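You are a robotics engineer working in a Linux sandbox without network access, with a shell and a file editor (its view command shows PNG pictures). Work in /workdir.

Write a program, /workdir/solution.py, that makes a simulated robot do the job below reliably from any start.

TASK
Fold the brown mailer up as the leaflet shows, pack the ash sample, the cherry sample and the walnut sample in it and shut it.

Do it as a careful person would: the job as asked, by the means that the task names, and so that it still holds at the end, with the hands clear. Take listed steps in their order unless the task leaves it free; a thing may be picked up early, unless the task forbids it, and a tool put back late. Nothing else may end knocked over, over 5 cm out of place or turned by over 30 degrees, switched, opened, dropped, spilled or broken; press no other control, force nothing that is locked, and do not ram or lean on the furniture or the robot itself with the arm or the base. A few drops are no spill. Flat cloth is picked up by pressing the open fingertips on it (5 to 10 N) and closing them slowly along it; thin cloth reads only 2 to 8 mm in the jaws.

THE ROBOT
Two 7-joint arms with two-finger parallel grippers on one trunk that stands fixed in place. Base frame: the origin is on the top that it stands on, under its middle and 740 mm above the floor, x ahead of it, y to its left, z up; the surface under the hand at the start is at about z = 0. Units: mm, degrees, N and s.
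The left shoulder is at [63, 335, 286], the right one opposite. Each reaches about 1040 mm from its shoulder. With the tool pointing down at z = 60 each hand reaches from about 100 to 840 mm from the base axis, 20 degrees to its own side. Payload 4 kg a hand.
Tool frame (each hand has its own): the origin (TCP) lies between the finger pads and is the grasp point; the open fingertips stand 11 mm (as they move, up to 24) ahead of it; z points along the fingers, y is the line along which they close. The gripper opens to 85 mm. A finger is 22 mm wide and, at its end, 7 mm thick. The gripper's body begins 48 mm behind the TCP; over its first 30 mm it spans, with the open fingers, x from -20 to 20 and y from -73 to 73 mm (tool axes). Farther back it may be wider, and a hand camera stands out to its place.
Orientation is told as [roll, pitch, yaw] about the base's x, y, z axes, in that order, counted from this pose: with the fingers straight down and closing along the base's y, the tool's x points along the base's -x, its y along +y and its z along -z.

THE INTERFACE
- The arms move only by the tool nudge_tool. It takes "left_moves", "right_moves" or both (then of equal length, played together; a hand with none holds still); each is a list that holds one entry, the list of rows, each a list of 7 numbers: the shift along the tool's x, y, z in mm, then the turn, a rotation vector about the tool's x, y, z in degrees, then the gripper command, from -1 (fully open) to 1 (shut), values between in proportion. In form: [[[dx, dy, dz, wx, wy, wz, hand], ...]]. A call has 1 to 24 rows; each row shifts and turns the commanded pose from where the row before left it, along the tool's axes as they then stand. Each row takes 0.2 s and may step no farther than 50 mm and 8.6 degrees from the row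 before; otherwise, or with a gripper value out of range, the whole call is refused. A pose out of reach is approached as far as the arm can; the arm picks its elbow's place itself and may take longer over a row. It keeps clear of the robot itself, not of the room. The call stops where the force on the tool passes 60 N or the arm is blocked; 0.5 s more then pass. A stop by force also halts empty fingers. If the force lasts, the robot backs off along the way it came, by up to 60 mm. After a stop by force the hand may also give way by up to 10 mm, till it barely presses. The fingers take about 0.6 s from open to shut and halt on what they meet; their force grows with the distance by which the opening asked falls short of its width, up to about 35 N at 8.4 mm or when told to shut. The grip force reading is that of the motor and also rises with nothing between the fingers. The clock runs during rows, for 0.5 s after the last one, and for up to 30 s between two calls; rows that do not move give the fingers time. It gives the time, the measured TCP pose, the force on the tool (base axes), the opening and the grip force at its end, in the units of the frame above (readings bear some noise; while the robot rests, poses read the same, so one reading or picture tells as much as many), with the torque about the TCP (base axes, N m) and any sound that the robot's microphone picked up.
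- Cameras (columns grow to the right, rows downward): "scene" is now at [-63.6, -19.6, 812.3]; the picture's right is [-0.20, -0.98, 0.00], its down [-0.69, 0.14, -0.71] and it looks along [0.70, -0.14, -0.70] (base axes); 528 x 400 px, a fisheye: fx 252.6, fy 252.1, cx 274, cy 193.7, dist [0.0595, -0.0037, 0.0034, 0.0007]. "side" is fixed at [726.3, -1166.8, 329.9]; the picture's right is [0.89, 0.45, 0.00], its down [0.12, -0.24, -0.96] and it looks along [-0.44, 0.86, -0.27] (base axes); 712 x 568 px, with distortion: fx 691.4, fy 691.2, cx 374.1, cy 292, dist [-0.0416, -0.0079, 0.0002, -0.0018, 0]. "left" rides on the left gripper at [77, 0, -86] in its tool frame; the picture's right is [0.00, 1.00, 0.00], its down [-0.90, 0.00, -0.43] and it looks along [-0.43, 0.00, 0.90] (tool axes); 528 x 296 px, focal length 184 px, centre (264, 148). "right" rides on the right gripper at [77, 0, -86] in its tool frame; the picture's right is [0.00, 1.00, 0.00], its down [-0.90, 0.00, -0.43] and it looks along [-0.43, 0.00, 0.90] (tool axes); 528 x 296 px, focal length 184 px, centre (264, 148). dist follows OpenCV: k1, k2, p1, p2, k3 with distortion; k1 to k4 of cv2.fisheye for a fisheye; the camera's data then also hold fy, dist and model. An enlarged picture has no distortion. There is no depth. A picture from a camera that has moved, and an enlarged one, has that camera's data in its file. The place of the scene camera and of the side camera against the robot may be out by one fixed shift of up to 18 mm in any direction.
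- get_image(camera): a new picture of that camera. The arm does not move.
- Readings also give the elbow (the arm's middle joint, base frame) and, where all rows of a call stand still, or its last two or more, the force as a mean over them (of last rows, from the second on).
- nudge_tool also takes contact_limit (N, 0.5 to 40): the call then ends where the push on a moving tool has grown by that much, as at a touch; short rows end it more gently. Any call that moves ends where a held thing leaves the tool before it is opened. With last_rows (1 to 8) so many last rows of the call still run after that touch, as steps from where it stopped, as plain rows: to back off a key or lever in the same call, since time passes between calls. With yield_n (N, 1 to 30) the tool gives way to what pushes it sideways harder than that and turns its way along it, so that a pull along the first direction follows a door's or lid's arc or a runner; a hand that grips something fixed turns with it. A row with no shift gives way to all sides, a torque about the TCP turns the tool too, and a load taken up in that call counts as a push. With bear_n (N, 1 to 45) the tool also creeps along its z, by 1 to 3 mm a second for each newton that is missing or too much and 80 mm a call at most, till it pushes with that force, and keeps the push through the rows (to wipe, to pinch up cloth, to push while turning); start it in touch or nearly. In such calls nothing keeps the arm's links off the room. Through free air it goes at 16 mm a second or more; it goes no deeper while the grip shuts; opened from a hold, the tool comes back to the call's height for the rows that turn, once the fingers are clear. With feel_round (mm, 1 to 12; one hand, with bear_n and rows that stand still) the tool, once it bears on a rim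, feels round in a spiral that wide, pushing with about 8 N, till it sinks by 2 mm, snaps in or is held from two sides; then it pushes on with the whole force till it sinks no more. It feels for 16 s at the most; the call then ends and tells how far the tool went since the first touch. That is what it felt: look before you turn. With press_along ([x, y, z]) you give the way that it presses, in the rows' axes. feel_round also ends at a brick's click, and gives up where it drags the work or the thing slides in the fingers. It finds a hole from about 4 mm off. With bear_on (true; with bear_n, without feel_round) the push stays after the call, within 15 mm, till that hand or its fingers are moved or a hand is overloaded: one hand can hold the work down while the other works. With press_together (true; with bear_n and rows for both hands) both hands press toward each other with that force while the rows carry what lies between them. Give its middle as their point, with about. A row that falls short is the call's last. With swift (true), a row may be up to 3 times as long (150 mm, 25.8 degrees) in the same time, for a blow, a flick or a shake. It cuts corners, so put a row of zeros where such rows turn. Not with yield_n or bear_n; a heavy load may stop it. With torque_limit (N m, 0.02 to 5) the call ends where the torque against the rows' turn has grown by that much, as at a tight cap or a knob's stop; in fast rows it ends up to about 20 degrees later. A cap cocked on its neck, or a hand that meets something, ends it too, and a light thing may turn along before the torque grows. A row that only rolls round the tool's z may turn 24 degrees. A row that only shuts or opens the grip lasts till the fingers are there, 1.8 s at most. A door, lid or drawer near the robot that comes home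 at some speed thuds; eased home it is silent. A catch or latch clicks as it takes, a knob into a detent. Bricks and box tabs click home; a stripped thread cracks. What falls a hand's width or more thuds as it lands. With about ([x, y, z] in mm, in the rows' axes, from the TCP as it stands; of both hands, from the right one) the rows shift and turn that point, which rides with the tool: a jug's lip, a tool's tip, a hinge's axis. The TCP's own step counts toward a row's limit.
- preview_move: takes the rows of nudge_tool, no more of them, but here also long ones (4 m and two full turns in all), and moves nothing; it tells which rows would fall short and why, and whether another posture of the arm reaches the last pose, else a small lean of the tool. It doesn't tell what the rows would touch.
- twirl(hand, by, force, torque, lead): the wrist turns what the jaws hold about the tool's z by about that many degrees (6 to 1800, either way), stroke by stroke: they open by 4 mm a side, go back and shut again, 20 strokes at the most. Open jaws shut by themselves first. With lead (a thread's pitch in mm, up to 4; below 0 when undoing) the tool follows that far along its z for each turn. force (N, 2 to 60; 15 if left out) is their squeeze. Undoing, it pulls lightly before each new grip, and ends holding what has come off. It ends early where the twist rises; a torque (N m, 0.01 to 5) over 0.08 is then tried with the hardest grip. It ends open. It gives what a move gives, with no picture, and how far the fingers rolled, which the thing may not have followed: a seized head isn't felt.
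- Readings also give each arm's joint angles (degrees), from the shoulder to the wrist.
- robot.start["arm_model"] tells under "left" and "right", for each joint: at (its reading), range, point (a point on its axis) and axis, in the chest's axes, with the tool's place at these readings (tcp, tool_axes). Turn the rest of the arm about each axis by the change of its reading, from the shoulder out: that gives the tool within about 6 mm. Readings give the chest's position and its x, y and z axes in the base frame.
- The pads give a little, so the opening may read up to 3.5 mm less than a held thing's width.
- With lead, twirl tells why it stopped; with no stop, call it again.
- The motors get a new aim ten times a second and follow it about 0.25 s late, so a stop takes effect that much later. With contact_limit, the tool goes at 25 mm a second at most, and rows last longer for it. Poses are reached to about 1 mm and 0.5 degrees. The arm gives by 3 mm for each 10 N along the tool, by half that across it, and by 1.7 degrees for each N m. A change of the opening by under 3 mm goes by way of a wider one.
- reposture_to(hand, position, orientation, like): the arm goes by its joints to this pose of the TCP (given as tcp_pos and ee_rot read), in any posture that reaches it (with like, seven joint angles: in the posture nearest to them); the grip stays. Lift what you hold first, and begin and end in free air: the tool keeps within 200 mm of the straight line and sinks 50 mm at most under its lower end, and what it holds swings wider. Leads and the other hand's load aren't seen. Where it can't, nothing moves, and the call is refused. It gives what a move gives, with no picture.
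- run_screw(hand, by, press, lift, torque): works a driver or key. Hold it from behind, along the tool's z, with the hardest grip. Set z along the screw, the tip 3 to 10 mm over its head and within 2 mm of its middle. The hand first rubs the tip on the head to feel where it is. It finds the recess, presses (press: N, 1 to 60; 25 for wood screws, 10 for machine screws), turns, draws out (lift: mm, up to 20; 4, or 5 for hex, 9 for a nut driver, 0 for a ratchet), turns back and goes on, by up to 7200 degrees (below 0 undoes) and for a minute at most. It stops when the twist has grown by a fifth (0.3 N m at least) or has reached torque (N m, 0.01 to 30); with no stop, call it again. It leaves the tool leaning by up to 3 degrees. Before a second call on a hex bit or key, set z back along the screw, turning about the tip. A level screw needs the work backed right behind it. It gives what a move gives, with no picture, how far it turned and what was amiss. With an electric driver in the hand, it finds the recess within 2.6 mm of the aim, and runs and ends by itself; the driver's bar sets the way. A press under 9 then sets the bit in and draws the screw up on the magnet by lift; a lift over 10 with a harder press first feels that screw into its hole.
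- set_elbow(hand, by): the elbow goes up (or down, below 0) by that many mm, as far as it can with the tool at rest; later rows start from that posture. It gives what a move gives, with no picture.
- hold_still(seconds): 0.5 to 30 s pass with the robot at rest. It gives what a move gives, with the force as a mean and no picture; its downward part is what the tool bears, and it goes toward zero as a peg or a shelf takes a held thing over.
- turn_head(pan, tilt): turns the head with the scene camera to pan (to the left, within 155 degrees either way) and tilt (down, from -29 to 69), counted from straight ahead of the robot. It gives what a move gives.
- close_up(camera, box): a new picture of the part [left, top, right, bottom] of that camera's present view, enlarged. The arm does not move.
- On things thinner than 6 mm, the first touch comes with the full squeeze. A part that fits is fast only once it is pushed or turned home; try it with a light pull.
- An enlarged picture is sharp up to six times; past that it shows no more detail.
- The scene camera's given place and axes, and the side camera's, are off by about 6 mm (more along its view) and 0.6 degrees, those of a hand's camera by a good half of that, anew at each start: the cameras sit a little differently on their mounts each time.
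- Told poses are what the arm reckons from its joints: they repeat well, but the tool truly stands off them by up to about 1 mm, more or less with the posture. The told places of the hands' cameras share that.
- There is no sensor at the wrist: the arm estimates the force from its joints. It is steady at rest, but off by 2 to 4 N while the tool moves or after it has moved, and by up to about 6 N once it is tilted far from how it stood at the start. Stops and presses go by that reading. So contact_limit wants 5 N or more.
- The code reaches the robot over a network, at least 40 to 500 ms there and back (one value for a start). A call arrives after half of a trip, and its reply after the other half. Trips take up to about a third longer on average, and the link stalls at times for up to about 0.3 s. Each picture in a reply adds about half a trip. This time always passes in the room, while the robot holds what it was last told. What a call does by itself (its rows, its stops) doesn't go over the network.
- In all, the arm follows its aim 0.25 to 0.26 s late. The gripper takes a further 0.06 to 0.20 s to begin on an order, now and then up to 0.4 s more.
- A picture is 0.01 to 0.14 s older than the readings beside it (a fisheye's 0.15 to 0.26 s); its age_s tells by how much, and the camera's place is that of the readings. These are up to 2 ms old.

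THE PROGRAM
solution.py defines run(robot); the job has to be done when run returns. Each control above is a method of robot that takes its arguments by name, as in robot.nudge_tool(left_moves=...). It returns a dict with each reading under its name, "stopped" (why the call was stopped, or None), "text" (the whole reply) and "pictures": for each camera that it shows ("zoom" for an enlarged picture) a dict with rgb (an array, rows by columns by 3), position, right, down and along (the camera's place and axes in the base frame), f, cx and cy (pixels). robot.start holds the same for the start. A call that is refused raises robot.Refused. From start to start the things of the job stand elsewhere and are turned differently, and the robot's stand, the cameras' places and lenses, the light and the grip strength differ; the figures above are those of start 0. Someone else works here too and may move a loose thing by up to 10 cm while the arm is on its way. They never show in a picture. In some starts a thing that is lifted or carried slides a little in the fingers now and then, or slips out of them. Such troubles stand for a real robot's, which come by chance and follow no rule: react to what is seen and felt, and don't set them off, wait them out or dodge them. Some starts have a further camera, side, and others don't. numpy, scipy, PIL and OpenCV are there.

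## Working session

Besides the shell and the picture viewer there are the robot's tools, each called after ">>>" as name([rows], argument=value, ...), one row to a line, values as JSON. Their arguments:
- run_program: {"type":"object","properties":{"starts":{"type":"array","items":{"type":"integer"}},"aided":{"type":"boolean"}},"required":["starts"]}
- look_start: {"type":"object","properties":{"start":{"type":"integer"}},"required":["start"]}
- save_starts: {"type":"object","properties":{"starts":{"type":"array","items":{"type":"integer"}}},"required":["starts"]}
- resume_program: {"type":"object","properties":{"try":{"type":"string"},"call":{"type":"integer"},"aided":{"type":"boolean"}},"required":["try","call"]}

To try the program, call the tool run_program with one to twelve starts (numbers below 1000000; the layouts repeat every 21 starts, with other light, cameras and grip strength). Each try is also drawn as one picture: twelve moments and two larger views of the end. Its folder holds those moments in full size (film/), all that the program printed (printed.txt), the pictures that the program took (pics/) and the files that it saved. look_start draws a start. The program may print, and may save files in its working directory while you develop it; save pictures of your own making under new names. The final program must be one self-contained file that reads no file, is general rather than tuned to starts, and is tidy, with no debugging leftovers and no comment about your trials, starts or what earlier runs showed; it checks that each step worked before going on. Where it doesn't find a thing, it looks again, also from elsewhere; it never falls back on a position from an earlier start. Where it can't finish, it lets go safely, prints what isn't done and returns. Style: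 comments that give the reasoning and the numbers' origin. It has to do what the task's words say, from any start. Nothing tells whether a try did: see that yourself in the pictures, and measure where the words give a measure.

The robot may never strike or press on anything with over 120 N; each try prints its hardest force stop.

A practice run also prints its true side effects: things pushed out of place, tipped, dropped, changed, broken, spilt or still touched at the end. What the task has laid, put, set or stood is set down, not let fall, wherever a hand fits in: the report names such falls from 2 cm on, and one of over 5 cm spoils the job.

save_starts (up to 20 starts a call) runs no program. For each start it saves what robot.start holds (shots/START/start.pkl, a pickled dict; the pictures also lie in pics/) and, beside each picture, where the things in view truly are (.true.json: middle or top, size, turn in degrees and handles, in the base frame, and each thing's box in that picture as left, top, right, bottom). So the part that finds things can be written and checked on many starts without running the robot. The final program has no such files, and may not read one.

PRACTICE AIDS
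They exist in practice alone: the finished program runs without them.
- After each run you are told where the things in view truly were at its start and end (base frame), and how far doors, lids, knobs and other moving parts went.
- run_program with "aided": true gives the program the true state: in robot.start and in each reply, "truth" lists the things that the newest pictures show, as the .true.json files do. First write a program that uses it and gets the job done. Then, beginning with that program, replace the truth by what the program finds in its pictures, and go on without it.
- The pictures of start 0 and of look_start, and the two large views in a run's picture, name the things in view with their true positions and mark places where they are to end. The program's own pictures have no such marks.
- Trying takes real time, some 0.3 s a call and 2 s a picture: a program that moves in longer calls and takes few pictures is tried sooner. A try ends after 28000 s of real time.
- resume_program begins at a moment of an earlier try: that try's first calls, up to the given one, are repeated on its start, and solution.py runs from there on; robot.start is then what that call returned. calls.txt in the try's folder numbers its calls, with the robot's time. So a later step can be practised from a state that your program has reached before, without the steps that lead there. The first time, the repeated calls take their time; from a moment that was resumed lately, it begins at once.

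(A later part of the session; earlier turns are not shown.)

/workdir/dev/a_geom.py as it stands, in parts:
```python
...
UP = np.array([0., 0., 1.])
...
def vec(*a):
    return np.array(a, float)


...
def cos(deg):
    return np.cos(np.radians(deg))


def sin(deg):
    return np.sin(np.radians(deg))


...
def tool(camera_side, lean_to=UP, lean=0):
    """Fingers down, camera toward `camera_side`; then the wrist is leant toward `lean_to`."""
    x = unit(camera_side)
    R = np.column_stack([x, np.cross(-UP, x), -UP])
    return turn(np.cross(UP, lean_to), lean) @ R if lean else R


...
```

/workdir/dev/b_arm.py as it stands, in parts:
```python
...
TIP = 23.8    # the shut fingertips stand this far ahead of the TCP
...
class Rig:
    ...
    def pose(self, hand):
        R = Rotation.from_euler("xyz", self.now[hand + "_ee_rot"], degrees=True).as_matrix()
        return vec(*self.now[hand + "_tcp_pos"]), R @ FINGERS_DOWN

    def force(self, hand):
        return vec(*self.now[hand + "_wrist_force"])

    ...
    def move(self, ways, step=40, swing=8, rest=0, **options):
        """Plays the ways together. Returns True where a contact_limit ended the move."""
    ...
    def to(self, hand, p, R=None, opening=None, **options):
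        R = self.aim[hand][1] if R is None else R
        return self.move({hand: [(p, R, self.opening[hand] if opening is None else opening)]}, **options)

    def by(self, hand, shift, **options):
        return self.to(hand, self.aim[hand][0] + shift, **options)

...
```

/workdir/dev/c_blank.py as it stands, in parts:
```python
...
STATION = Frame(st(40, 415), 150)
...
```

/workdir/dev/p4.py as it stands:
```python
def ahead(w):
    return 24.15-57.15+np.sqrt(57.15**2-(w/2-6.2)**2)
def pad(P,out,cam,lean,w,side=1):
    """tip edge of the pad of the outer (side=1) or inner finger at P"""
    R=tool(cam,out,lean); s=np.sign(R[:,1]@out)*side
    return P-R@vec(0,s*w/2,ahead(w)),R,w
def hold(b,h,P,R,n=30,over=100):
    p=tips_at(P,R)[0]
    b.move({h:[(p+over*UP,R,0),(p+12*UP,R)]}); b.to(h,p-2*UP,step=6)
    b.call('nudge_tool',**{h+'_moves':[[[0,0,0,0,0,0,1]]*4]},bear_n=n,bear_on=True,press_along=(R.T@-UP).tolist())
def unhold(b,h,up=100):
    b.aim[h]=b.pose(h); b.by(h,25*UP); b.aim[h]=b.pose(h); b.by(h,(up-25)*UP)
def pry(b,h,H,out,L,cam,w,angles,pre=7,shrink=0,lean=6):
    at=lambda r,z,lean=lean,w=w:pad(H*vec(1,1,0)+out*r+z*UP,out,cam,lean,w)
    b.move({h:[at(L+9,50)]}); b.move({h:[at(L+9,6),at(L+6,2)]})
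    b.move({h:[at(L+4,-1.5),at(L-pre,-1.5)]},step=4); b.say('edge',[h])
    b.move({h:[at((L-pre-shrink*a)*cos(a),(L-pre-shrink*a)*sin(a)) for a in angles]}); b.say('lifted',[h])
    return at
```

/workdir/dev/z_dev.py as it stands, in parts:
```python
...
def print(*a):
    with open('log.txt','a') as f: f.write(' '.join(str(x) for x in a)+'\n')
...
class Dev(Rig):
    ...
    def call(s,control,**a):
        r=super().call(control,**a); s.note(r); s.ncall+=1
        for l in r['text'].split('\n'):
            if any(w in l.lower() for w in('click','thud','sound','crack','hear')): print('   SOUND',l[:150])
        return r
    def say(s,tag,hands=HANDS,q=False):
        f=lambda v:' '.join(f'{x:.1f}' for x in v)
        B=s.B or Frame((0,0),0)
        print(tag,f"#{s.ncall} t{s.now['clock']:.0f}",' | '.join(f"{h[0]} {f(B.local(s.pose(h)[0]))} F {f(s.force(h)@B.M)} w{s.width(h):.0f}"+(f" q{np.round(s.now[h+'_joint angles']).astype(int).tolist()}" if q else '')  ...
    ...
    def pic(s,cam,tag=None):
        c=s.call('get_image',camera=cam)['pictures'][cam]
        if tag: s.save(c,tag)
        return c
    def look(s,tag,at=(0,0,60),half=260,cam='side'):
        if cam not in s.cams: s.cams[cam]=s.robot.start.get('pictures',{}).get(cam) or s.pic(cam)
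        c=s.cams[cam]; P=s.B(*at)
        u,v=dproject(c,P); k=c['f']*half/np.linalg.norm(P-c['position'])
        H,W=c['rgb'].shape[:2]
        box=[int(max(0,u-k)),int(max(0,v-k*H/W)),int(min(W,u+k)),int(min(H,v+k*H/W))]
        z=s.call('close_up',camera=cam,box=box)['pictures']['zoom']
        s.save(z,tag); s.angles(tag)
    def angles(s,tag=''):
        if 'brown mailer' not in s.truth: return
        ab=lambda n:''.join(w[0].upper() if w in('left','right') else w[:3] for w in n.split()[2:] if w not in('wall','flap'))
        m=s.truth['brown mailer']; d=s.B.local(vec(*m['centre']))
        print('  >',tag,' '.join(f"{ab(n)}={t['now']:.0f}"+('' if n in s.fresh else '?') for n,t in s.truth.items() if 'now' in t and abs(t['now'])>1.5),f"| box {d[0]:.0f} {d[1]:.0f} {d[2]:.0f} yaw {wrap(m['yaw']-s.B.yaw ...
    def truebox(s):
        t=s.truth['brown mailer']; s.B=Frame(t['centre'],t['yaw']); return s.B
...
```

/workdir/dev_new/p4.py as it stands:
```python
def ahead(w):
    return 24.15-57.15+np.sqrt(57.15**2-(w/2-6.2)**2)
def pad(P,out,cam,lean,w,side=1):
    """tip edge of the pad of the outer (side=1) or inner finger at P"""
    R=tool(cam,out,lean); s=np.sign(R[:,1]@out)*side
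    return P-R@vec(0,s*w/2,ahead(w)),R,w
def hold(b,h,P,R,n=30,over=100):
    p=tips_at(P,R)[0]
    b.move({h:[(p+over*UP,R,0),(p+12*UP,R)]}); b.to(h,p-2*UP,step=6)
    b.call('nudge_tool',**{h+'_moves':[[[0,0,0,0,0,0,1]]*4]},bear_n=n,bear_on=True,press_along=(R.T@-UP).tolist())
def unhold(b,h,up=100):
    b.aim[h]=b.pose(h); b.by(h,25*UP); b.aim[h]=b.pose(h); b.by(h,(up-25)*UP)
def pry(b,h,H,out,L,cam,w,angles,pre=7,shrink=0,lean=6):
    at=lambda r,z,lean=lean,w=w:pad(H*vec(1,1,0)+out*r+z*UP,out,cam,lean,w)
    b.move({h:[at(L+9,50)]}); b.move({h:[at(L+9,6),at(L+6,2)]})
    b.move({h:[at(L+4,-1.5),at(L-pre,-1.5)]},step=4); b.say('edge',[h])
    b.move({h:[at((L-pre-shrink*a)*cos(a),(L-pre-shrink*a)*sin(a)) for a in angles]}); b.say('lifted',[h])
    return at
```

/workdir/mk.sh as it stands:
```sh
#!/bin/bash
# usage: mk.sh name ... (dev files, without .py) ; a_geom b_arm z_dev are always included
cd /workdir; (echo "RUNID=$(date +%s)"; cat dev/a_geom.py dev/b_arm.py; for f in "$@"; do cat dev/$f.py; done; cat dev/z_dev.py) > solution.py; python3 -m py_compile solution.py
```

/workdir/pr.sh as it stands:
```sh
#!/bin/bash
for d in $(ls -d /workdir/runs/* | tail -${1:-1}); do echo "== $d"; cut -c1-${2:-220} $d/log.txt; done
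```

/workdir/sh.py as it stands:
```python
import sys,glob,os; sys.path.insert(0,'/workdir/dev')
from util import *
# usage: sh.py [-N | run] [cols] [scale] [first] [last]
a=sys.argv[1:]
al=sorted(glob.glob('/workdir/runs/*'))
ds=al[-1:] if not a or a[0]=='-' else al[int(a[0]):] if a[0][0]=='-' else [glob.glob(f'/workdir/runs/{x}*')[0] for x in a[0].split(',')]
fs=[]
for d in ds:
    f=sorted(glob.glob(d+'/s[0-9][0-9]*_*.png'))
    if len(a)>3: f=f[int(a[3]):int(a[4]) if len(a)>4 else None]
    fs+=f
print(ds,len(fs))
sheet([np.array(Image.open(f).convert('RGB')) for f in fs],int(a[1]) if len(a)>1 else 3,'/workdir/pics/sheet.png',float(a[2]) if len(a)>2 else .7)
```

View /workdir/pics/sheet.png

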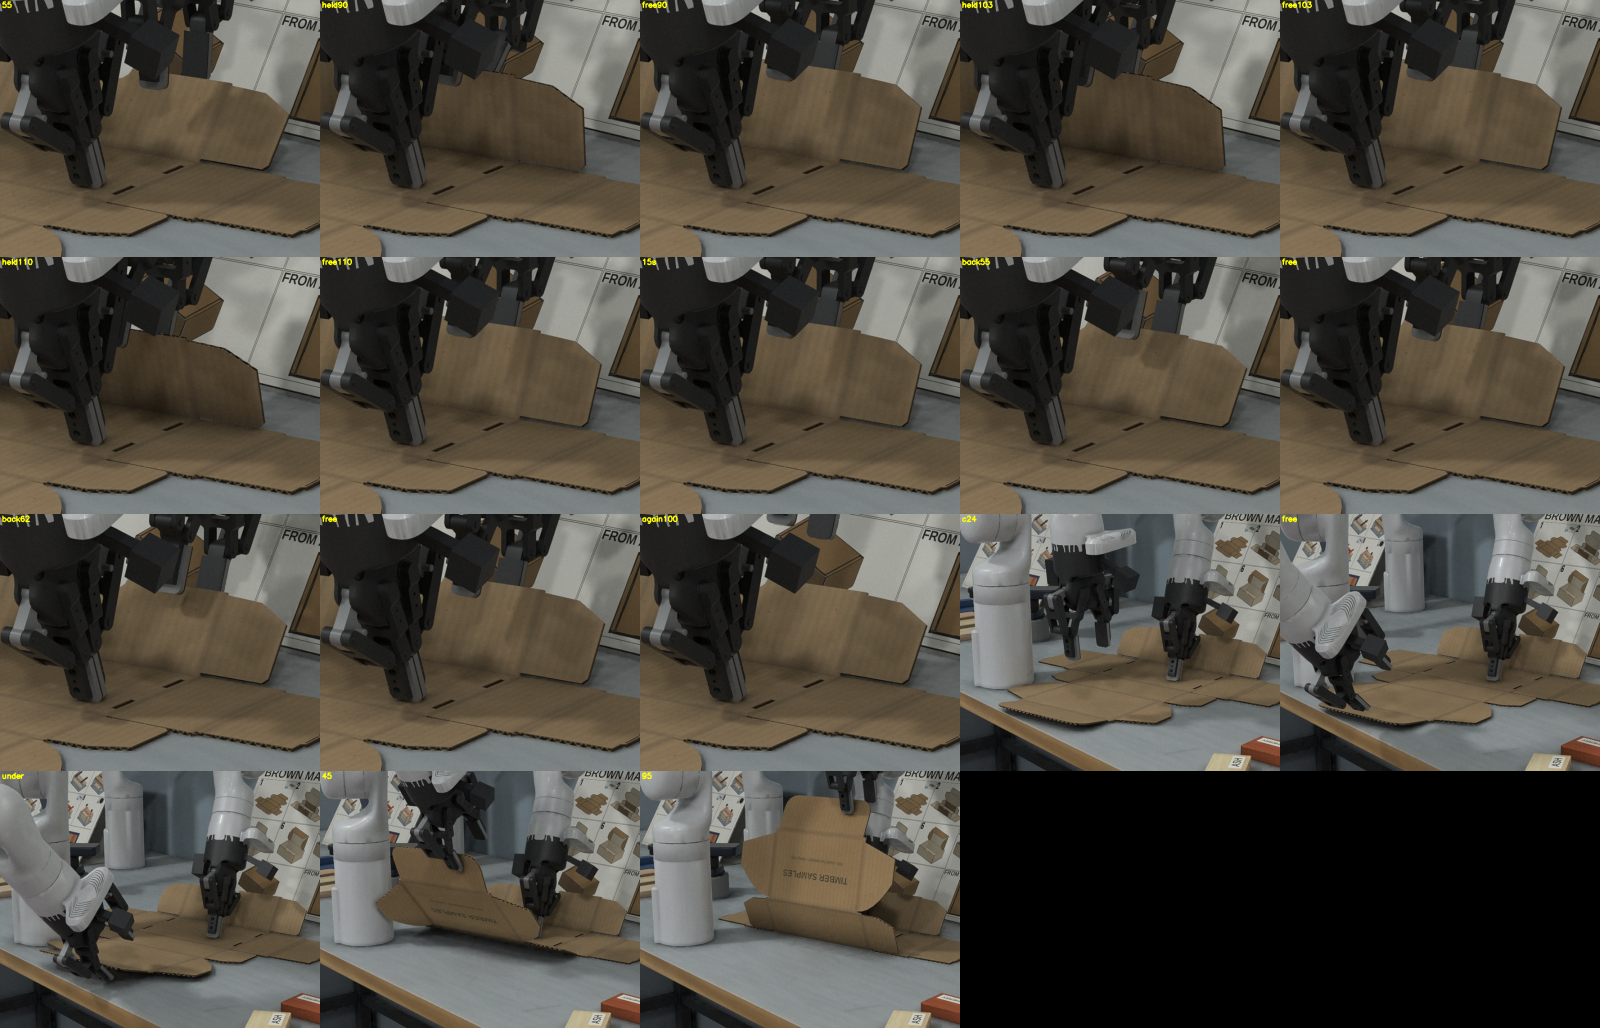

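```bash
cd /workdir
grep -l "fro=" runs/*/log.txt | head; grep -h "fro=" runs/00*/log.txt runs/01*/log.txt | head -20
cat > dev/e14.py <<'E'
def main(b):
    b.B=STATION; b.look('start'); B=b.truebox(); U,W=B.U,B.V
    RR=tool(-U,W,20)
    b.move({'right':[(B(-75,120,110),RR)]}); hold(b,'right',B(-75,50,3),RR); b.say('hold',q=True)
    h='left'; b.to(h,B(120,-140,100)); lk=lambda t:b.look(t,at=(0,-50,40),half=140)
    H=B(55,-61.5)
    at=pry(b,h,H,-W,68,-U,50,np.linspace(0,45,10)); lk('45')
    b.move({h:[at(75,48),at(75,48,6,0)]}); lk('free')
    R=tool(-W,-W,15)
    def tip(a,r=50):
        # front corner of the shut tip on the wall's outer face
        P=H-W*(r*cos(a)+1.5*sin(a))+UP*(1.5+r*sin(a)-1.5*cos(a))
        return P-R@vec(-10,0,TIP),R,0
    b.move({h:[(B(55,-150,90),R),tip(25,65)]})
    for a in (65,80,95,120,140,160,175):
        b.move({h:[tip(x) for x in np.linspace(30,a,int(a/10))]},step=15); b.say(f'{a}',[h]); lk(f'held{a}')
        if a==95: 
            b.move({h:[tip(x) for x in np.linspace(a,30,int(a/10))]},step=15); lk(f'free{a}')
            b.move({h:[tip(x) for x in np.linspace(30,a,int(a/10))]},step=15); b.call('hold_still',seconds=30); b.say('30s',[h])
        b.move({h:[tip(x) for x in np.linspace(a,30,int(a/10))]},step=15); lk(f'free{a}')
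    b.call('hold_still',seconds=15); lk('15s')
E
./mk.sh c_blank d_steer p4 e14 && timeout 100 python3 dry.py 17 1
```

```text
runs/023_start17/log.txt
runs/024_start17/log.txt
ok
calls 48 clock 73
```

>>> resume_program(try="020_start17", call=13, aided=true)

```text
start 17: the program ran to its end; ended at 158 s after 49 calls; force stops 0; side effects: sample box is still touched; picture: runs/025_start17/film.png
truly, at the start (base frame, mm): brown mailer middle [282.0, -366.0, 2.0], turned -170.0 degrees; ash sample middle [453.0, -730.0, 8.0], turned 83.0 degrees; brown mailer inside top [282.0, -370.0, 3.0], turned -170.0 degrees; cherry sample middle [518.0, -658.0, 8.0], turned 145.0 degrees; walnut sample middle [663.0, -526.0, 8.0], turned -173.0 degrees; leaflet middle [531.0, -78.0, 133.0], turned -41.0 degrees; brown mailer left lid wing middle [432.0, -532.0, 2.0], turned to 0.0 degrees (shut 90.0, open 0.0); brown mailer left front ear middle [390.0, -249.0, 2.0], turned to -0.0 degrees (shut 90.0, open 0.0); brown mailer lid middle [316.0, -553.0, 2.0], turned to 0.0 degrees (shut 90.0, open 0.0); brown mailer left back ear middle [424.0, -436.0, 2.0], turned to 0.0 degrees (shut 90.0, open 0.0); brown mailer tuck flap middle [333.0, -642.0, 2.0], turned to -0.0 degrees (shut 90.0, open 0.0); brown mailer back wall middle [299.0, -460.0, 2.0], turned to -0.0 degrees (shut 90.0, open 0.0); brown mailer front wall middle [264.0, -272.0, 2.0], turned to 0.0 degrees (shut 90.0, open 0.0); brown mailer left outer wall middle [417.0, -341.0, 2.0], turned to 0.0 degrees (shut 90.0, open 0.0); brown mailer right lid wing middle [200.0, -575.0, 2.0], turned to 0.0 degrees (shut 90.0, open 0.0); brown mailer left wall top middle [455.0, -334.0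, 2.0], turned to 0.0 degrees (shut 90.0, open 0.0)
truly, at the end (base frame, mm): brown mailer middle [318.0, -268.0, 2.0], turned 151.0 degrees; ash sample middle [453.0, -730.0, 8.0], turned 83.0 degrees; brown mailer inside top [316.0, -271.0, 3.0], turned 151.0 degrees; cherry sample middle [518.0, -658.0, 8.0], turned 145.0 degrees; walnut sample middle [663.0, -526.0, 8.0], turned -173.0 degrees; brown mailer left back ear middle [384.0, -412.0, 2.0], turned to 0.1 degrees (shut 90.0, open 0.0); brown mailer front wall middle [364.0, -184.0, 2.0], turned to 0.0 degrees (shut 90.0, open 0.0); brown mailer back wall middle [272.0, -352.0, 2.0], turned to 0.1 degrees (shut 90.0, open 0.0); brown mailer left outer wall middle [439.0, -334.0, 2.0], turned to 0.2 degrees (shut 90.0, open 0.0); brown mailer right front ear middle [252.0, -123.0, 2.0], turned to 0.0 degrees (shut 90.0, open 0.0); brown mailer left wall top middle [472.0, -352.0, 2.0], turned to -0.0 degrees (shut 90.0, open 0.0); brown mailer left lid wing middle [330.0, -492.0, 2.0], turned to 0.2 degrees (shut 90.0, open 0.0); brown mailer left inner wall middle [505.0, -370.0, 2.0], turned to 0.0 degrees (shut 90.0, open 0.0); brown mailer lid middle [226.0, -435.0, 2.0], turned to -0.1 degrees (shut 90.0, open 0.0); brown mailer right outer wall middle [197.0, -202.0, 2.0], turned to 0.1 degrees (shut 90.0, open 0.0); brown mailer left front ear middle [475.0, -246.0, 2.0], turned to 0.0 degrees (shut 90.0, open 0.0)
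truly, parts that move: brown mailer left lid wing turns from 90 (shut) to 0 (open) degrees: 0 at the start, 0 to 0.3 on the way, 0.2 at the end; brown mailer left front ear turns from 90 (shut) to 0 (open) degrees: -0 at the start, -0 to 0.1 on the way, 0 at the end; brown mailer lid turns from 90 (shut) to 0 (open) degrees: 0 at the start, -0.1 to 0 on the way, -0.1 at the end; brown mailer left back ear turns from 90 (shut) to 0 (open) degrees: 0 at the start, 0 to 0.1 on the way, 0.1 at the end; brown mailer tuck flap turns from 90 (shut) to 0 (open) degrees: -0 at the start, -0 to 0.1 on the way, 0.1 at the end; brown mailer back wall turns from 90 (shut) to 0 (open) degrees: -0 at the start, -0 to 0.1 on the way, 0.1 at the end; brown mailer front wall turns from 90 (shut) to 0 (open) degrees: 0 at the start, 0 to 0 on the way, 0 at the end; brown mailer left outer wall turns from 90 (shut) to 0 (open) degrees: 0 at the start, 0 to 0.2 on the way, 0.2 at the end
```

```bash
cd /workdir && ./pr.sh 1 && python3 sh.py - 6 .37 1
```

```text
== /workdir/runs/025_start17
  > start  | box 1 2 2 yaw 0 tilt 0
hold #6 t42 l 174.7 -77.8 94.2 F 0.5 -0.7 1.0 w0 q[72, 36, 1, 100, -1, 44, -41] | r -74.3 57.9 25.0 F 0.2 2.1 28.1 w0 q[-47, 40, -28, 140, -49, 4, 44]
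edge #10 t48 l 53.8 -105.4 23.3 F -0.2 -7.9 5.7 w52
lifted #11 t50 l 55.1 -81.6 66.2 F 0.8 -0.4 -1.2 w50
  > 45  | box 1 2 2 yaw 1 tilt 0
  > free  | box 1 2 2 yaw 1 tilt 0
65 #16 t58 l 54.3 -99.6 65.8 F -0.9 -0.6 -0.1 w0
  > held65  | box 1 2 2 yaw 1 tilt 0
  > free65  | box 1 2 2 yaw 1 tilt 0
80 #20 t64 l 54.7 -87.6 70.5 F -1.6 -1.8 -0.5 w0
  > held80  | box 1 2 2 yaw 1 tilt 0
  > free80  | box 1 2 2 yaw 1 tilt 0
95 #24 t69 l 54.5 -74.3 70.9 F -0.2 -1.5 -0.6 w0
  > held95  | box 1 2 2 yaw 1 tilt 0
  > free95  | box 1 2 2 yaw 1 tilt 0
30s #29 t106 l 54.9 -74.2 71.1 F -1.6 -0.6 0.6 w0
  > free95  | box 1 2 2 yaw 1 tilt 0
120 #32 t112 l 54.4 -53.9 65.0 F -1.4 -0.4 0.0 w0
  > held120  | box 1 2 2 yaw 1 tilt 0
  > free120  | box 1 2 2 yaw 1 tilt 0
140 #36 t119 l 54.5 -39.4 54.1 F -1.7 -0.8 0.0 w0
  > held140  | box 1 2 2 yaw 1 tilt 0
  > free140  | box 1 2 2 yaw 1 tilt 0
160 #40 t128 l 54.4 -30.1 39.6 F -0.8 -1.3 0.6 w0
  > held160  | box 1 2 2 yaw 1 tilt 0
  > free160  | box 1 2 2 yaw 1 tilt 0
175 #44 t137 l 55.0 -27.3 29.0 F -1.6 -2.0 5.1 w0
  > held175  | box 1 2 2 yaw 1 tilt 0
  > free175  | box 1 2 2 yaw 1 tilt 0
  > 15s  | box 1 2 2 yaw 1 tilt 0
['/workdir/runs/025_start17'] 18
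```

View /workdir/pics/sheet.png

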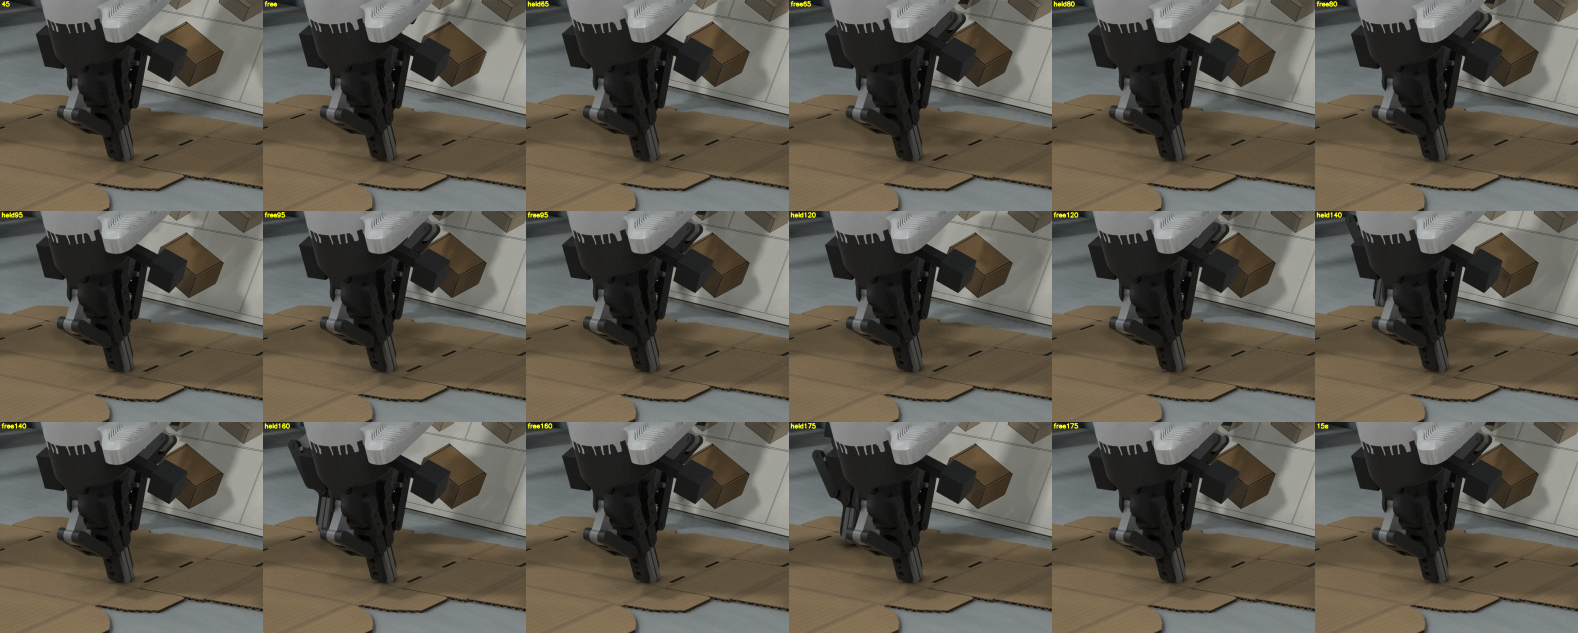

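```bash
cd /workdir && cat > dev/e13.py <<'E'
def main(b):
    b.B=STATION; b.look('start'); B=b.truebox(); U,W=B.U,B.V
    RR=tool(-U,W,20)
    b.move({'right':[(B(-75,120,110),RR)]}); hold(b,'right',B(-75,50,3),RR); b.say('hold',q=True)
    H=B(55,-61.5); L=68; h='left'
    b.move({h:[(B(120,-140,100),b.aim[h][1]),(B(55,-140,60),tool(-U))]})
    for w,lean,pre,step in ((50,6,7,40),(50,6,7,40),(50,6,7,2),(50,6,11,40),(50,10,7,40),(85,3,7,40),(85,3,7,2),(85,3,11,40),(85,8,7,40),(85,15,7,40),(85,3,4,40),(50,6,7,40)):
        at=lambda r,z,lean=lean:pad(H-W*r+z*UP,-W,-U,lean,w)
        z=-1.5+7*sin(lean)-.7
        b.move({h:[at(L+7,20),at(L+6,4)]})
        b.move({h:[at(L+4,z),at(L-pre,z)]},step=4); e=f'{B.M.T@(b.pose(h)[0]-b.aim[h][0])} {b.force(h)@B.M}'
        b.move({h:[at((L-pre)*cos(a),(L-pre)*sin(a)) for a in (0,5,10,13.5)]},step=step)
        print(w,lean,pre,step,e,'->',B.M.T@(b.pose(h)[0]-b.aim[h][0]),b.force(h)@B.M); b.pic('left',f'{w}_{lean}_{pre}_{step}'); b.angles()
        b.move({h:[at(L+7,15)]})
E
./mk.sh c_blank d_steer p4 e13 && timeout 100 python3 dry.py 17 1
```

```text
ok
calls 66 clock 79
```

>>> resume_program(try="020_start17", call=13, aided=true)

```text
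start 17: the program ran to its end; ended at 112 s after 67 calls; force stops 0; side effects: sample box is still touched; picture: runs/026_start17/film.png
truly, at the start (base frame, mm): brown mailer middle [282.0, -366.0, 2.0], turned -170.0 degrees; ash sample middle [453.0, -730.0, 8.0], turned 83.0 degrees; brown mailer inside top [282.0, -370.0, 3.0], turned -170.0 degrees; cherry sample middle [518.0, -658.0, 8.0], turned 145.0 degrees; walnut sample middle [663.0, -526.0, 8.0], turned -173.0 degrees; leaflet middle [531.0, -78.0, 133.0], turned -41.0 degrees; brown mailer left lid wing middle [432.0, -532.0, 2.0], turned to 0.0 degrees (shut 90.0, open 0.0); brown mailer left front ear middle [390.0, -249.0, 2.0], turned to -0.0 degrees (shut 90.0, open 0.0); brown mailer lid middle [316.0, -553.0, 2.0], turned to 0.0 degrees (shut 90.0, open 0.0); brown mailer left back ear middle [424.0, -436.0, 2.0], turned to 0.0 degrees (shut 90.0, open 0.0); brown mailer tuck flap middle [333.0, -642.0, 2.0], turned to -0.0 degrees (shut 90.0, open 0.0); brown mailer back wall middle [299.0, -460.0, 2.0], turned to -0.0 degrees (shut 90.0, open 0.0); brown mailer front wall middle [264.0, -272.0, 2.0], turned to 0.0 degrees (shut 90.0, open 0.0); brown mailer left outer wall middle [417.0, -341.0, 2.0], turned to 0.0 degrees (shut 90.0, open 0.0); brown mailer right lid wing middle [200.0, -575.0, 2.0], turned to 0.0 degrees (shut 90.0, open 0.0); brown mailer left wall top middle [455.0, -334.0, 2.0], turned to 0.0 degrees (shut 90.0, open 0.0)
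truly, at the end (base frame, mm): brown mailer middle [315.0, -270.0, 2.0], turned 153.0 degrees; ash sample middle [453.0, -730.0, 8.0], turned 83.0 degrees; brown mailer inside top [313.0, -274.0, 3.0], turned 153.0 degrees; cherry sample middle [518.0, -658.0, 8.0], turned 145.0 degrees; walnut sample middle [663.0, -526.0, 8.0], turned -173.0 degrees; brown mailer front wall middle [357.0, -184.0, 2.0], turned to 0.0 degrees (shut 90.0, open 0.0); brown mailer left back ear middle [386.0, -412.0, 2.0], turned to 0.1 degrees (shut 90.0, open 0.0); brown mailer back wall middle [272.0, -356.0, 2.0], turned to 0.1 degrees (shut 90.0, open 0.0); brown mailer left outer wall middle [438.0, -332.0, 2.0], turned to 0.2 degrees (shut 90.0, open 0.0); brown mailer right front ear middle [243.0, -128.0, 2.0], turned to 0.0 degrees (shut 90.0, open 0.0); brown mailer left wall top middle [472.0, -349.0, 2.0], turned to -0.0 degrees (shut 90.0, open 0.0); brown mailer left lid wing middle [335.0, -493.0, 2.0], turned to 0.2 degrees (shut 90.0, open 0.0); brown mailer left inner wall middle [505.0, -365.0, 2.0], turned to 0.0 degrees (shut 90.0, open 0.0); brown mailer lid middle [229.0, -440.0, 2.0], turned to -0.1 degrees (shut 90.0, open 0.0); brown mailer right outer wall middle [191.0, -208.0, 2.0], turned to -0.0 degrees (shut 90.0, open 0.0); brown mailer left front ear middle [471.0, -242.0, 2.0], turned to 0.0 degrees (shut 90.0, open 0.0)
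truly, parts that move: brown mailer left lid wing turns from 90 (shut) to 0 (open) degrees: 0 at the start, 0 to 0.3 on the way, 0.2 at the end; brown mailer left front ear turns from 90 (shut) to 0 (open) degrees: -0 at the start, -0 to 0.1 on the way, 0 at the end; brown mailer lid turns from 90 (shut) to 0 (open) degrees: 0 at the start, -0.1 to 0 on the way, -0.1 at the end; brown mailer left back ear turns from 90 (shut) to 0 (open) degrees: 0 at the start, 0 to 0.1 on the way, 0.1 at the end; brown mailer tuck flap turns from 90 (shut) to 0 (open) degrees: -0 at the start, -0 to 0.1 on the way, 0.1 at the end; brown mailer back wall turns from 90 (shut) to 0 (open) degrees: -0 at the start, -0 to 0.9 on the way, 0.1 at the end; brown mailer front wall turns from 90 (shut) to 0 (open) degrees: 0 at the start, 0 to 7.4 on the way, 0 at the end; brown mailer left outer wall turns from 90 (shut) to 0 (open) degrees: 0 at the start, 0 to 0.2 on the way, 0.2 at the end
```

```bash
cd /workdir && ./pr.sh 1
```

```text
== /workdir/runs/026_start17
  > start  | box 1 2 2 yaw 0 tilt 0
hold #6 t42 l 174.7 -77.8 94.2 F 0.3 -0.7 0.7 w0 q[72, 36, 1, 100, -1, 44, -41] | r -74.4 58.2 24.9 F 0.4 1.7 28.7 w0 q[-47, 40, -28, 139, -48, 4, 44]
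50 6 7 40 [-0.9 -5.7  1.3] [-0.2 -8.7  4.1] -> [ 1.2 -4.5 -3.2] [ 0.9 -6.4 -1.8]
  >  fro=7 | box 1 2 2 yaw 1 tilt 1
50 6 7 40 [-0.8 -3.6  1.7] [ 0.5 -6.9  4.7] -> [-0.2 -0.4 -0.5] [-1.5 -0.9 -0.5]
  >   | box 2 2 2 yaw 1 tilt 0
50 6 7 2 [-0.7 -3.1  1.4] [ 0.3 -6.3  4. ] -> [-0.7 -0.1 -0.2] [-0.7 -2.1 -0.9]
  >   | box 2 3 2 yaw 2 tilt 0
50 6 11 40 [-1.  -6.   1.2] [-0.6 -9.1  5.7] -> [ 0.8 -5.2 -2.8] [ 0.2 -5.9 -1.7]
  >  fro=7 | box 2 4 2 yaw 3 tilt 0
50 10 7 40 [-0.7 -1.   1.2] [ 0.3 -3.1  4.4] -> [-0.3  0.   0.5] [-1.   0.1  0.1]
  >   | box 2 4 2 yaw 3 tilt 0
85 3 7 40 [-1.  -1.5  1.5] [-1.1 -3.4  4. ] -> [-0.4  0.1 -0.5] [ 0.   0.  -0.6]
  >   | box 2 4 2 yaw 3 tilt 0
85 3 7 2 [-1.3 -1.4  1.4] [ 0.3 -4.6  4.6] -> [-0.5 -0.2  0. ] [ 0.1 -1.3 -1.3]
  >   | box 2 4 2 yaw 3 tilt 0
85 3 11 40 [-1.2 -5.2  1. ] [-0.7 -6.4  4.2] -> [ 0.7 -4.3 -2.9] [ 1.3 -6.  -2. ]
  >  fro=7 | box 3 5 2 yaw 3 tilt 1
85 8 7 40 [-1.1 -0.1  1.5] [ 0.9 -3.8  4. ] -> [-0.   0.  -0.4] [ 0.1 -0.8 -0.9]
  >   | box 3 5 2 yaw 3 tilt 0
85 15 7 40 [-0.6 -0.3  0.9] [-2.2 -2.6  2.8] -> [ 0.1 -0.1 -0.5] [-1.6 -0.  -0.1]
  >   | box 3 5 2 yaw 3 tilt 0
85 3 4 40 [-0.7 -1.8  1.2] [-1.8 -2.8  3.2] -> [-0.6 -0.1 -0.4] [ 0.6  0.6 -0.2]
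  >   | box 3 5 2 yaw 3 tilt 0
50 6 7 40 [-1.  -1.8  1.7] [-0.2 -4.3  4.8] -> [-0.4 -0.1  0.1] [-0.1 -0.4 -1.2]
  >   | box 3 5 2 yaw 3 tilt 0
```

```bash
cd /workdir
python3 - <<'E'
s=open('dev/e14.py').read()
s=s.replace("at=pry(b,h,H,-W,68,-U,50,np.linspace(0,45,10))","at=pry(b,h,B(-70,-61.5),-W,68,-U,50,np.linspace(0,45,10),pre=8)")
s=s.replace("b.move({h:[(B(55,-150,90),R),tip(25,65)]})","b.by(h,40*UP); b.move({h:[(B(55,-150,110),R),tip(25,65)]})")
s=s.replace("lk=lambda t:b.look(t,at=(0,-50,40),half=140)","lk=lambda t:b.look(t,at=(-80,-50,40),half=140)")
open('dev/e14.py','w').write(s)
E
./mk.sh c_blank d_steer p4 e14 && timeout 100 python3 dry.py 17 1
```

```text
ok
calls 49 clock 74
```

>>> resume_program(try="020_start17", call=13, aided=true)

```text
start 17: the program ran to its end; ended at 159 s after 50 calls; force stops 0; side effects: sample box is still touched; picture: runs/027_start17/film.png
truly, at the start (base frame, mm): brown mailer middle [282.0, -366.0, 2.0], turned -170.0 degrees; ash sample middle [453.0, -730.0, 8.0], turned 83.0 degrees; brown mailer inside top [282.0, -370.0, 3.0], turned -170.0 degrees; cherry sample middle [518.0, -658.0, 8.0], turned 145.0 degrees; walnut sample middle [663.0, -526.0, 8.0], turned -173.0 degrees; leaflet middle [531.0, -78.0, 133.0], turned -41.0 degrees; brown mailer left lid wing middle [432.0, -532.0, 2.0], turned to 0.0 degrees (shut 90.0, open 0.0); brown mailer left front ear middle [390.0, -249.0, 2.0], turned to -0.0 degrees (shut 90.0, open 0.0); brown mailer lid middle [316.0, -553.0, 2.0], turned to 0.0 degrees (shut 90.0, open 0.0); brown mailer left back ear middle [424.0, -436.0, 2.0], turned to 0.0 degrees (shut 90.0, open 0.0); brown mailer tuck flap middle [333.0, -642.0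, 2.0], turned to -0.0 degrees (shut 90.0, open 0.0); brown mailer back wall middle [299.0, -460.0, 2.0], turned to -0.0 degrees (shut 90.0, open 0.0); brown mailer front wall middle [264.0, -272.0, 2.0], turned to 0.0 degrees (shut 90.0, open 0.0); brown mailer left outer wall middle [417.0, -341.0, 2.0], turned to 0.0 degrees (shut 90.0, open 0.0); brown mailer right lid wing middle [200.0, -575.0, 2.0], turned to 0.0 degrees (shut 90.0, open 0.0); brown mailer left wall top middle [455.0, -334.0, 2.0], turned to 0.0 degrees (shut 90.0, open 0.0)
truly, at the end (base frame, mm): brown mailer middle [320.0, -267.0, 2.0], turned 150.0 degrees; ash sample middle [453.0, -730.0, 8.0], turned 83.0 degrees; brown mailer inside top [318.0, -270.0, 3.0], turned 150.0 degrees; cherry sample middle [518.0, -658.0, 8.0], turned 145.0 degrees; walnut sample middle [663.0, -526.0, 8.0], turned -173.0 degrees; brown mailer left back ear middle [384.0, -412.0, 2.0], turned to 0.1 degrees (shut 90.0, open 0.0); brown mailer front wall middle [367.0, -184.0, 10.0], turned to 13.6 degrees (shut 90.0, open 0.0); brown mailer right front ear middle [256.0, -122.0, 9.0], turned to -0.0 degrees (shut 90.0, open 0.0); brown mailer back wall middle [272.0, -350.0, 2.0], turned to 0.0 degrees (shut 90.0, open 0.0); brown mailer left outer wall middle [440.0, -335.0, 2.0], turned to 0.7 degrees (shut 90.0, open 0.0); brown mailer left wall top middle [473.0, -354.0, 2.0], turned to -0.0 degrees (shut 90.0, open 0.0); brown mailer left lid wing middle [328.0, -491.0, 2.0], turned to 0.2 degrees (shut 90.0, open 0.0); brown mailer left inner wall middle [505.0, -372.0, 3.0], turned to 0.0 degrees (shut 90.0, open 0.0); brown mailer right outer wall middle [200.0, -198.0, 2.0], turned to 0.1 degrees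 (shut 90.0, open 0.0); brown mailer lid middle [226.0, -432.0, 2.0], turned to -0.0 degrees (shut 90.0, open 0.0); brown mailer left front ear middle [477.0, -248.0, 9.0], turned to 0.0 degrees (shut 90.0, open 0.0)
truly, parts that move: brown mailer left lid wing turns from 90 (shut) to 0 (open) degrees: 0 at the start, 0 to 0.3 on the way, 0.2 at the end; brown mailer left front ear turns from 90 (shut) to 0 (open) degrees: -0 at the start, -0 to 0.1 on the way, 0 at the end; brown mailer lid turns from 90 (shut) to 0 (open) degrees: 0 at the start, 0 to 0 on the way, -0 at the end; brown mailer left back ear turns from 90 (shut) to 0 (open) degrees: 0 at the start, 0 to 0.1 on the way, 0.1 at the end; brown mailer tuck flap turns from 90 (shut) to 0 (open) degrees: -0 at the start, -0 to 0.1 on the way, 0.1 at the end; brown mailer back wall turns from 90 (shut) to 0 (open) degrees: -0 at the start, -0 to 0.1 on the way, 0 at the end; brown mailer front wall turns from 90 (shut) to 0 (open) degrees: 0 at the start, 0 to 38.8 on the way, 13.6 at the end; brown mailer left outer wall turns from 90 (shut) to 0 (open) degrees: 0 at the start, 0 to 0.9 on the way, 0.7 at the end
```

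```bash
cd /workdir && ./pr.sh 1 && python3 sh.py - 6 .37 1
```

```text
== /workdir/runs/027_start17
  > start  | box 1 2 2 yaw 0 tilt 0
hold #6 t42 l 174.7 -77.8 94.2 F 0.3 -1.0 0.8 w0 q[72, 36, 1, 100, -1, 44, -41] | r -74.7 58.2 24.9 F 0.3 4.0 28.5 w0 q[-47, 40, -28, 139, -48, 4, 44]
edge #10 t48 l -71.9 -105.6 23.1 F 1.5 -8.2 4.9 w52
lifted #11 t51 l -72.1 -89.8 66.1 F 1.7 -10.9 2.8 w52
  > 45 fro=39 | box 0 0 2 yaw 0 tilt 0
  > free fro=15 | box 0 0 2 yaw 0 tilt 0
65 #17 t60 l 54.4 -99.9 66.5 F -0.9 -1.4 -0.9 w0
  > held65 fro=14 | box 0 0 2 yaw 0 tilt 0
  > free65 fro=14 | box 0 0 2 yaw 0 tilt 0
80 #21 t65 l 55.0 -86.7 69.9 F -0.6 -1.6 0.6 w0
  > held80 fro=14 | box 0 0 2 yaw 0 tilt 0
  > free80 fro=14 | box 0 0 2 yaw 0 tilt 0
95 #25 t70 l 54.4 -74.4 71.6 F -1.3 -1.7 0.9 w0
  > held95 fro=14 | box 0 0 2 yaw 0 tilt 0
  > free95 fro=14 | box 0 0 2 yaw 0 tilt 0
30s #30 t107 l 55.0 -74.3 71.3 F -1.2 -0.5 0.5 w0
  > free95 fro=14 | box 0 0 2 yaw 0 tilt 0
120 #33 t113 l 55.1 -53.2 65.2 F 0.1 -2.5 0.8 w0
  > held120 fro=14 | box 0 0 2 yaw 0 tilt 0
  > free120 fro=14 | box 0 0 2 yaw 0 tilt 0
140 #37 t120 l 55.1 -39.0 54.8 F -1.0 -1.3 1.0 w0
  > held140 fro=14 | box 0 0 2 yaw 0 tilt 0
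  > free140 fro=14 | box 0 0 2 yaw 0 tilt 0
160 #41 t129 l 54.5 -29.7 40.2 F -1.7 -1.3 0.6 w0
  > held160 fro=14 | box 0 0 2 yaw 0 tilt 0
  > free160 fro=14 | box 0 0 2 yaw 0 tilt 0
175 #45 t138 l 55.0 -27.4 29.0 F 0.6 -1.4 4.4 w0
  > held175 fro=14 | box 0 0 2 yaw 0 tilt 0
  > free175 fro=14 | box 0 0 2 yaw 0 tilt 0
  > 15s fro=14 | box 0 0 2 yaw 0 tilt 0
['/workdir/runs/027_start17'] 18
```

```bash
cd /workdir && python3 - <<'E'
s=open('dev/e14.py').read()
s=s.replace("np.linspace(0,45,10),pre=8); lk('45')","np.linspace(0,80,17),pre=8,shrink=-.04); lk('80')")
s=s.replace("b.move({h:[at(75,48),at(75,48,6,0)]})","b.move({h:[at(20,72),at(75,72),at(75,72,6,0)]})")
s=s.replace("for a in (65,80,95,120,140,160,175):","for a in (95,120,140,160,178):")
s=s.replace("tip(25,65)]})","tip(22,80)]})").replace("seconds=30","seconds=15").replace("seconds=15); lk('15s')","seconds=5); lk('5s')")
open('dev/e14.py','w').write(s)
E
./mk.sh c_blank d_steer p4 e14 && timeout 100 python3 dry.py 17 1
```

```text
ok
calls 41 clock 68
```

>>> resume_program(try="020_start17", call=13, aided=true)

```text
start 17: the program ran to its end; ended at 126 s after 42 calls; force stops 0; side effects: sample box is still touched; picture: runs/028_start17/film.png
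truly, at the start (base frame, mm): brown mailer middle [282.0, -366.0, 2.0], turned -170.0 degrees; ash sample middle [453.0, -730.0, 8.0], turned 83.0 degrees; brown mailer inside top [282.0, -370.0, 3.0], turned -170.0 degrees; cherry sample middle [518.0, -658.0, 8.0], turned 145.0 degrees; walnut sample middle [663.0, -526.0, 8.0], turned -173.0 degrees; leaflet middle [531.0, -78.0, 133.0], turned -41.0 degrees; brown mailer left lid wing middle [432.0, -532.0, 2.0], turned to 0.0 degrees (shut 90.0, open 0.0); brown mailer left front ear middle [390.0, -249.0, 2.0], turned to -0.0 degrees (shut 90.0, open 0.0); brown mailer lid middle [316.0, -553.0, 2.0], turned to 0.0 degrees (shut 90.0, open 0.0); brown mailer left back ear middle [424.0, -436.0, 2.0], turned to 0.0 degrees (shut 90.0, open 0.0); brown mailer tuck flap middle [333.0, -642.0, 2.0], turned to -0.0 degrees (shut 90.0, open 0.0); brown mailer back wall middle [299.0, -460.0, 2.0], turned to -0.0 degrees (shut 90.0, open 0.0); brown mailer front wall middle [264.0, -272.0, 2.0], turned to 0.0 degrees (shut 90.0, open 0.0); brown mailer left outer wall middle [417.0, -341.0, 2.0], turned to 0.0 degrees (shut 90.0, open 0.0); brown mailer right lid wing middle [200.0, -575.0, 2.0], turned to 0.0 degrees (shut 90.0, open 0.0); brown mailer left wall top middle [455.0, -334.0, 2.0], turned to 0.0 degrees (shut 90.0, open 0.0)
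truly, at the end (base frame, mm): brown mailer middle [319.0, -267.0, 2.0], turned 151.0 degrees; ash sample middle [453.0, -730.0, 8.0], turned 83.0 degrees; brown mailer inside top [317.0, -271.0, 3.0], turned 151.0 degrees; cherry sample middle [518.0, -658.0, 8.0], turned 145.0 degrees; walnut sample middle [663.0, -526.0, 8.0], turned -173.0 degrees; brown mailer left back ear middle [384.0, -412.0, 2.0], turned to 0.1 degrees (shut 90.0, open 0.0); brown mailer front wall middle [350.0, -213.0, 36.0], turned to 89.0 degrees (shut 90.0, open 0.0); brown mailer right front ear middle [252.0, -139.0, 34.0], turned to -39.0 degrees (shut 90.0, open 0.0); brown mailer back wall middle [272.0, -351.0, 2.0], turned to 0.1 degrees (shut 90.0, open 0.0); brown mailer left outer wall middle [440.0, -335.0, 2.0], turned to 0.1 degrees (shut 90.0, open 0.0); brown mailer left wall top middle [473.0, -353.0, 2.0], turned to -0.0 degrees (shut 90.0, open 0.0); brown mailer left lid wing middle [329.0, -491.0, 2.0], turned to 0.2 degrees (shut 90.0, open 0.0); brown mailer left front ear middle [464.0, -257.0, 34.0], turned to -39.0 degrees (shut 90.0, open 0.0); brown mailer left inner wall middle [505.0, -372.0, 2.0], turned to 0.0 degrees (shut 90.0, open 0.0); brown mailer lid middle [226.0, -433.0, 2.0], turned to -0.1 degrees (shut 90.0, open 0.0); brown mailer right outer wall middle [199.0, -200.0, 2.0], turned to 0.0 degrees (shut 90.0, open 0.0)
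truly, parts that move: brown mailer left lid wing turns from 90 (shut) to 0 (open) degrees: 0 at the start, 0 to 0.3 on the way, 0.2 at the end; brown mailer left front ear turns from 90 (shut) to 0 (open) degrees: -0 at the start, -78.2 to 0.1 on the way, -39 at the end; brown mailer lid turns from 90 (shut) to 0 (open) degrees: 0 at the start, -0.1 to 0 on the way, -0.1 at the end; brown mailer left back ear turns from 90 (shut) to 0 (open) degrees: 0 at the start, 0 to 0.1 on the way, 0.1 at the end; brown mailer tuck flap turns from 90 (shut) to 0 (open) degrees: -0 at the start, -0 to 0.1 on the way, 0.1 at the end; brown mailer back wall turns from 90 (shut) to 0 (open) degrees: -0 at the start, -0 to 1 on the way, 0.1 at the end; brown mailer front wall turns from 90 (shut) to 0 (open) degrees: 0 at the start, 0 to 161.5 on the way, 89 at the end; brown mailer left outer wall turns from 90 (shut) to 0 (open) degrees: 0 at the start, 0 to 0.8 on the way, 0.1 at the end
```

```bash
cd /workdir && ./pr.sh 1 && python3 sh.py - 5 .4 1
```

```text
== /workdir/runs/028_start17
  > start  | box 1 2 2 yaw 0 tilt 0
hold #6 t42 l 174.7 -77.8 94.2 F 0.5 -0.9 0.8 w0 q[72, 36, 1, 100, -1, 44, -41] | r -74.8 58.4 25.0 F 0.2 2.1 28.2 w0 q[-47, 40, -28, 139, -49, 4, 44]
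edge #10 t48 l -72.2 -105.6 23.1 F 0.1 -8.1 4.0 w52
lifted #11 t52 l -72.0 -52.8 90.5 F 1.1 -6.4 7.1 w51
  > 80 fro=77 | box 0 0 2 yaw 0 tilt 0
  > free fro=37 | box 0 0 2 yaw 0 tilt 0
95 #17 t62 l 55.1 -75.5 71.5 F 1.0 -5.1 -0.7 w0
  > held95 fro=93 | box 1 1 2 yaw 0 tilt 1
  > free95 fro=46 | box 1 1 2 yaw 0 tilt 0
30s #22 t84 l 54.5 -75.1 71.6 F -0.1 -5.2 0.3 w0
  > free95 fro=54 | box 1 1 2 yaw 0 tilt 0
120 #25 t90 l 54.1 -54.9 66.9 F -1.5 -6.0 1.1 w0
  > held120 fro=118 | box 1 1 2 yaw 1 tilt 0
  > free120 fro=62 | box 1 1 2 yaw 1 tilt 0
140 #29 t98 l 54.2 -41.9 57.6 F -1.5 -6.2 5.3 w0
  > held140 Rfroear=-3 fro=136 Lfroear=-3 | box 1 1 2 yaw 1 tilt 0
  > free140 fro=71 | box 1 1 2 yaw 1 tilt 0
160 #33 t106 l 54.3 -35.7 50.0 F 5.2 -14.2 18.0 w0
  > held160 Rfroear=-27 fro=148 Lfroear=-27 | box 1 1 2 yaw 1 tilt 0
  > free160 Rfroear=-19 fro=81 Lfroear=-19 | box 1 1 2 yaw 1 tilt 0
178 #37 t115 l 54.3 -30.0 38.4 F 5.4 -13.0 25.0 w0
  > held178 Rfroear=-78 fro=162 Lfroear=-78 | box 1 1 2 yaw 1 tilt 0
  > free178 Rfroear=-39 fro=89 Lfroear=-39 | box 1 1 2 yaw 1 tilt 0
  > 5s Rfroear=-39 fro=89 Lfroear=-39 | box 1 1 2 yaw 1 tilt 0
['/workdir/runs/028_start17'] 14
```

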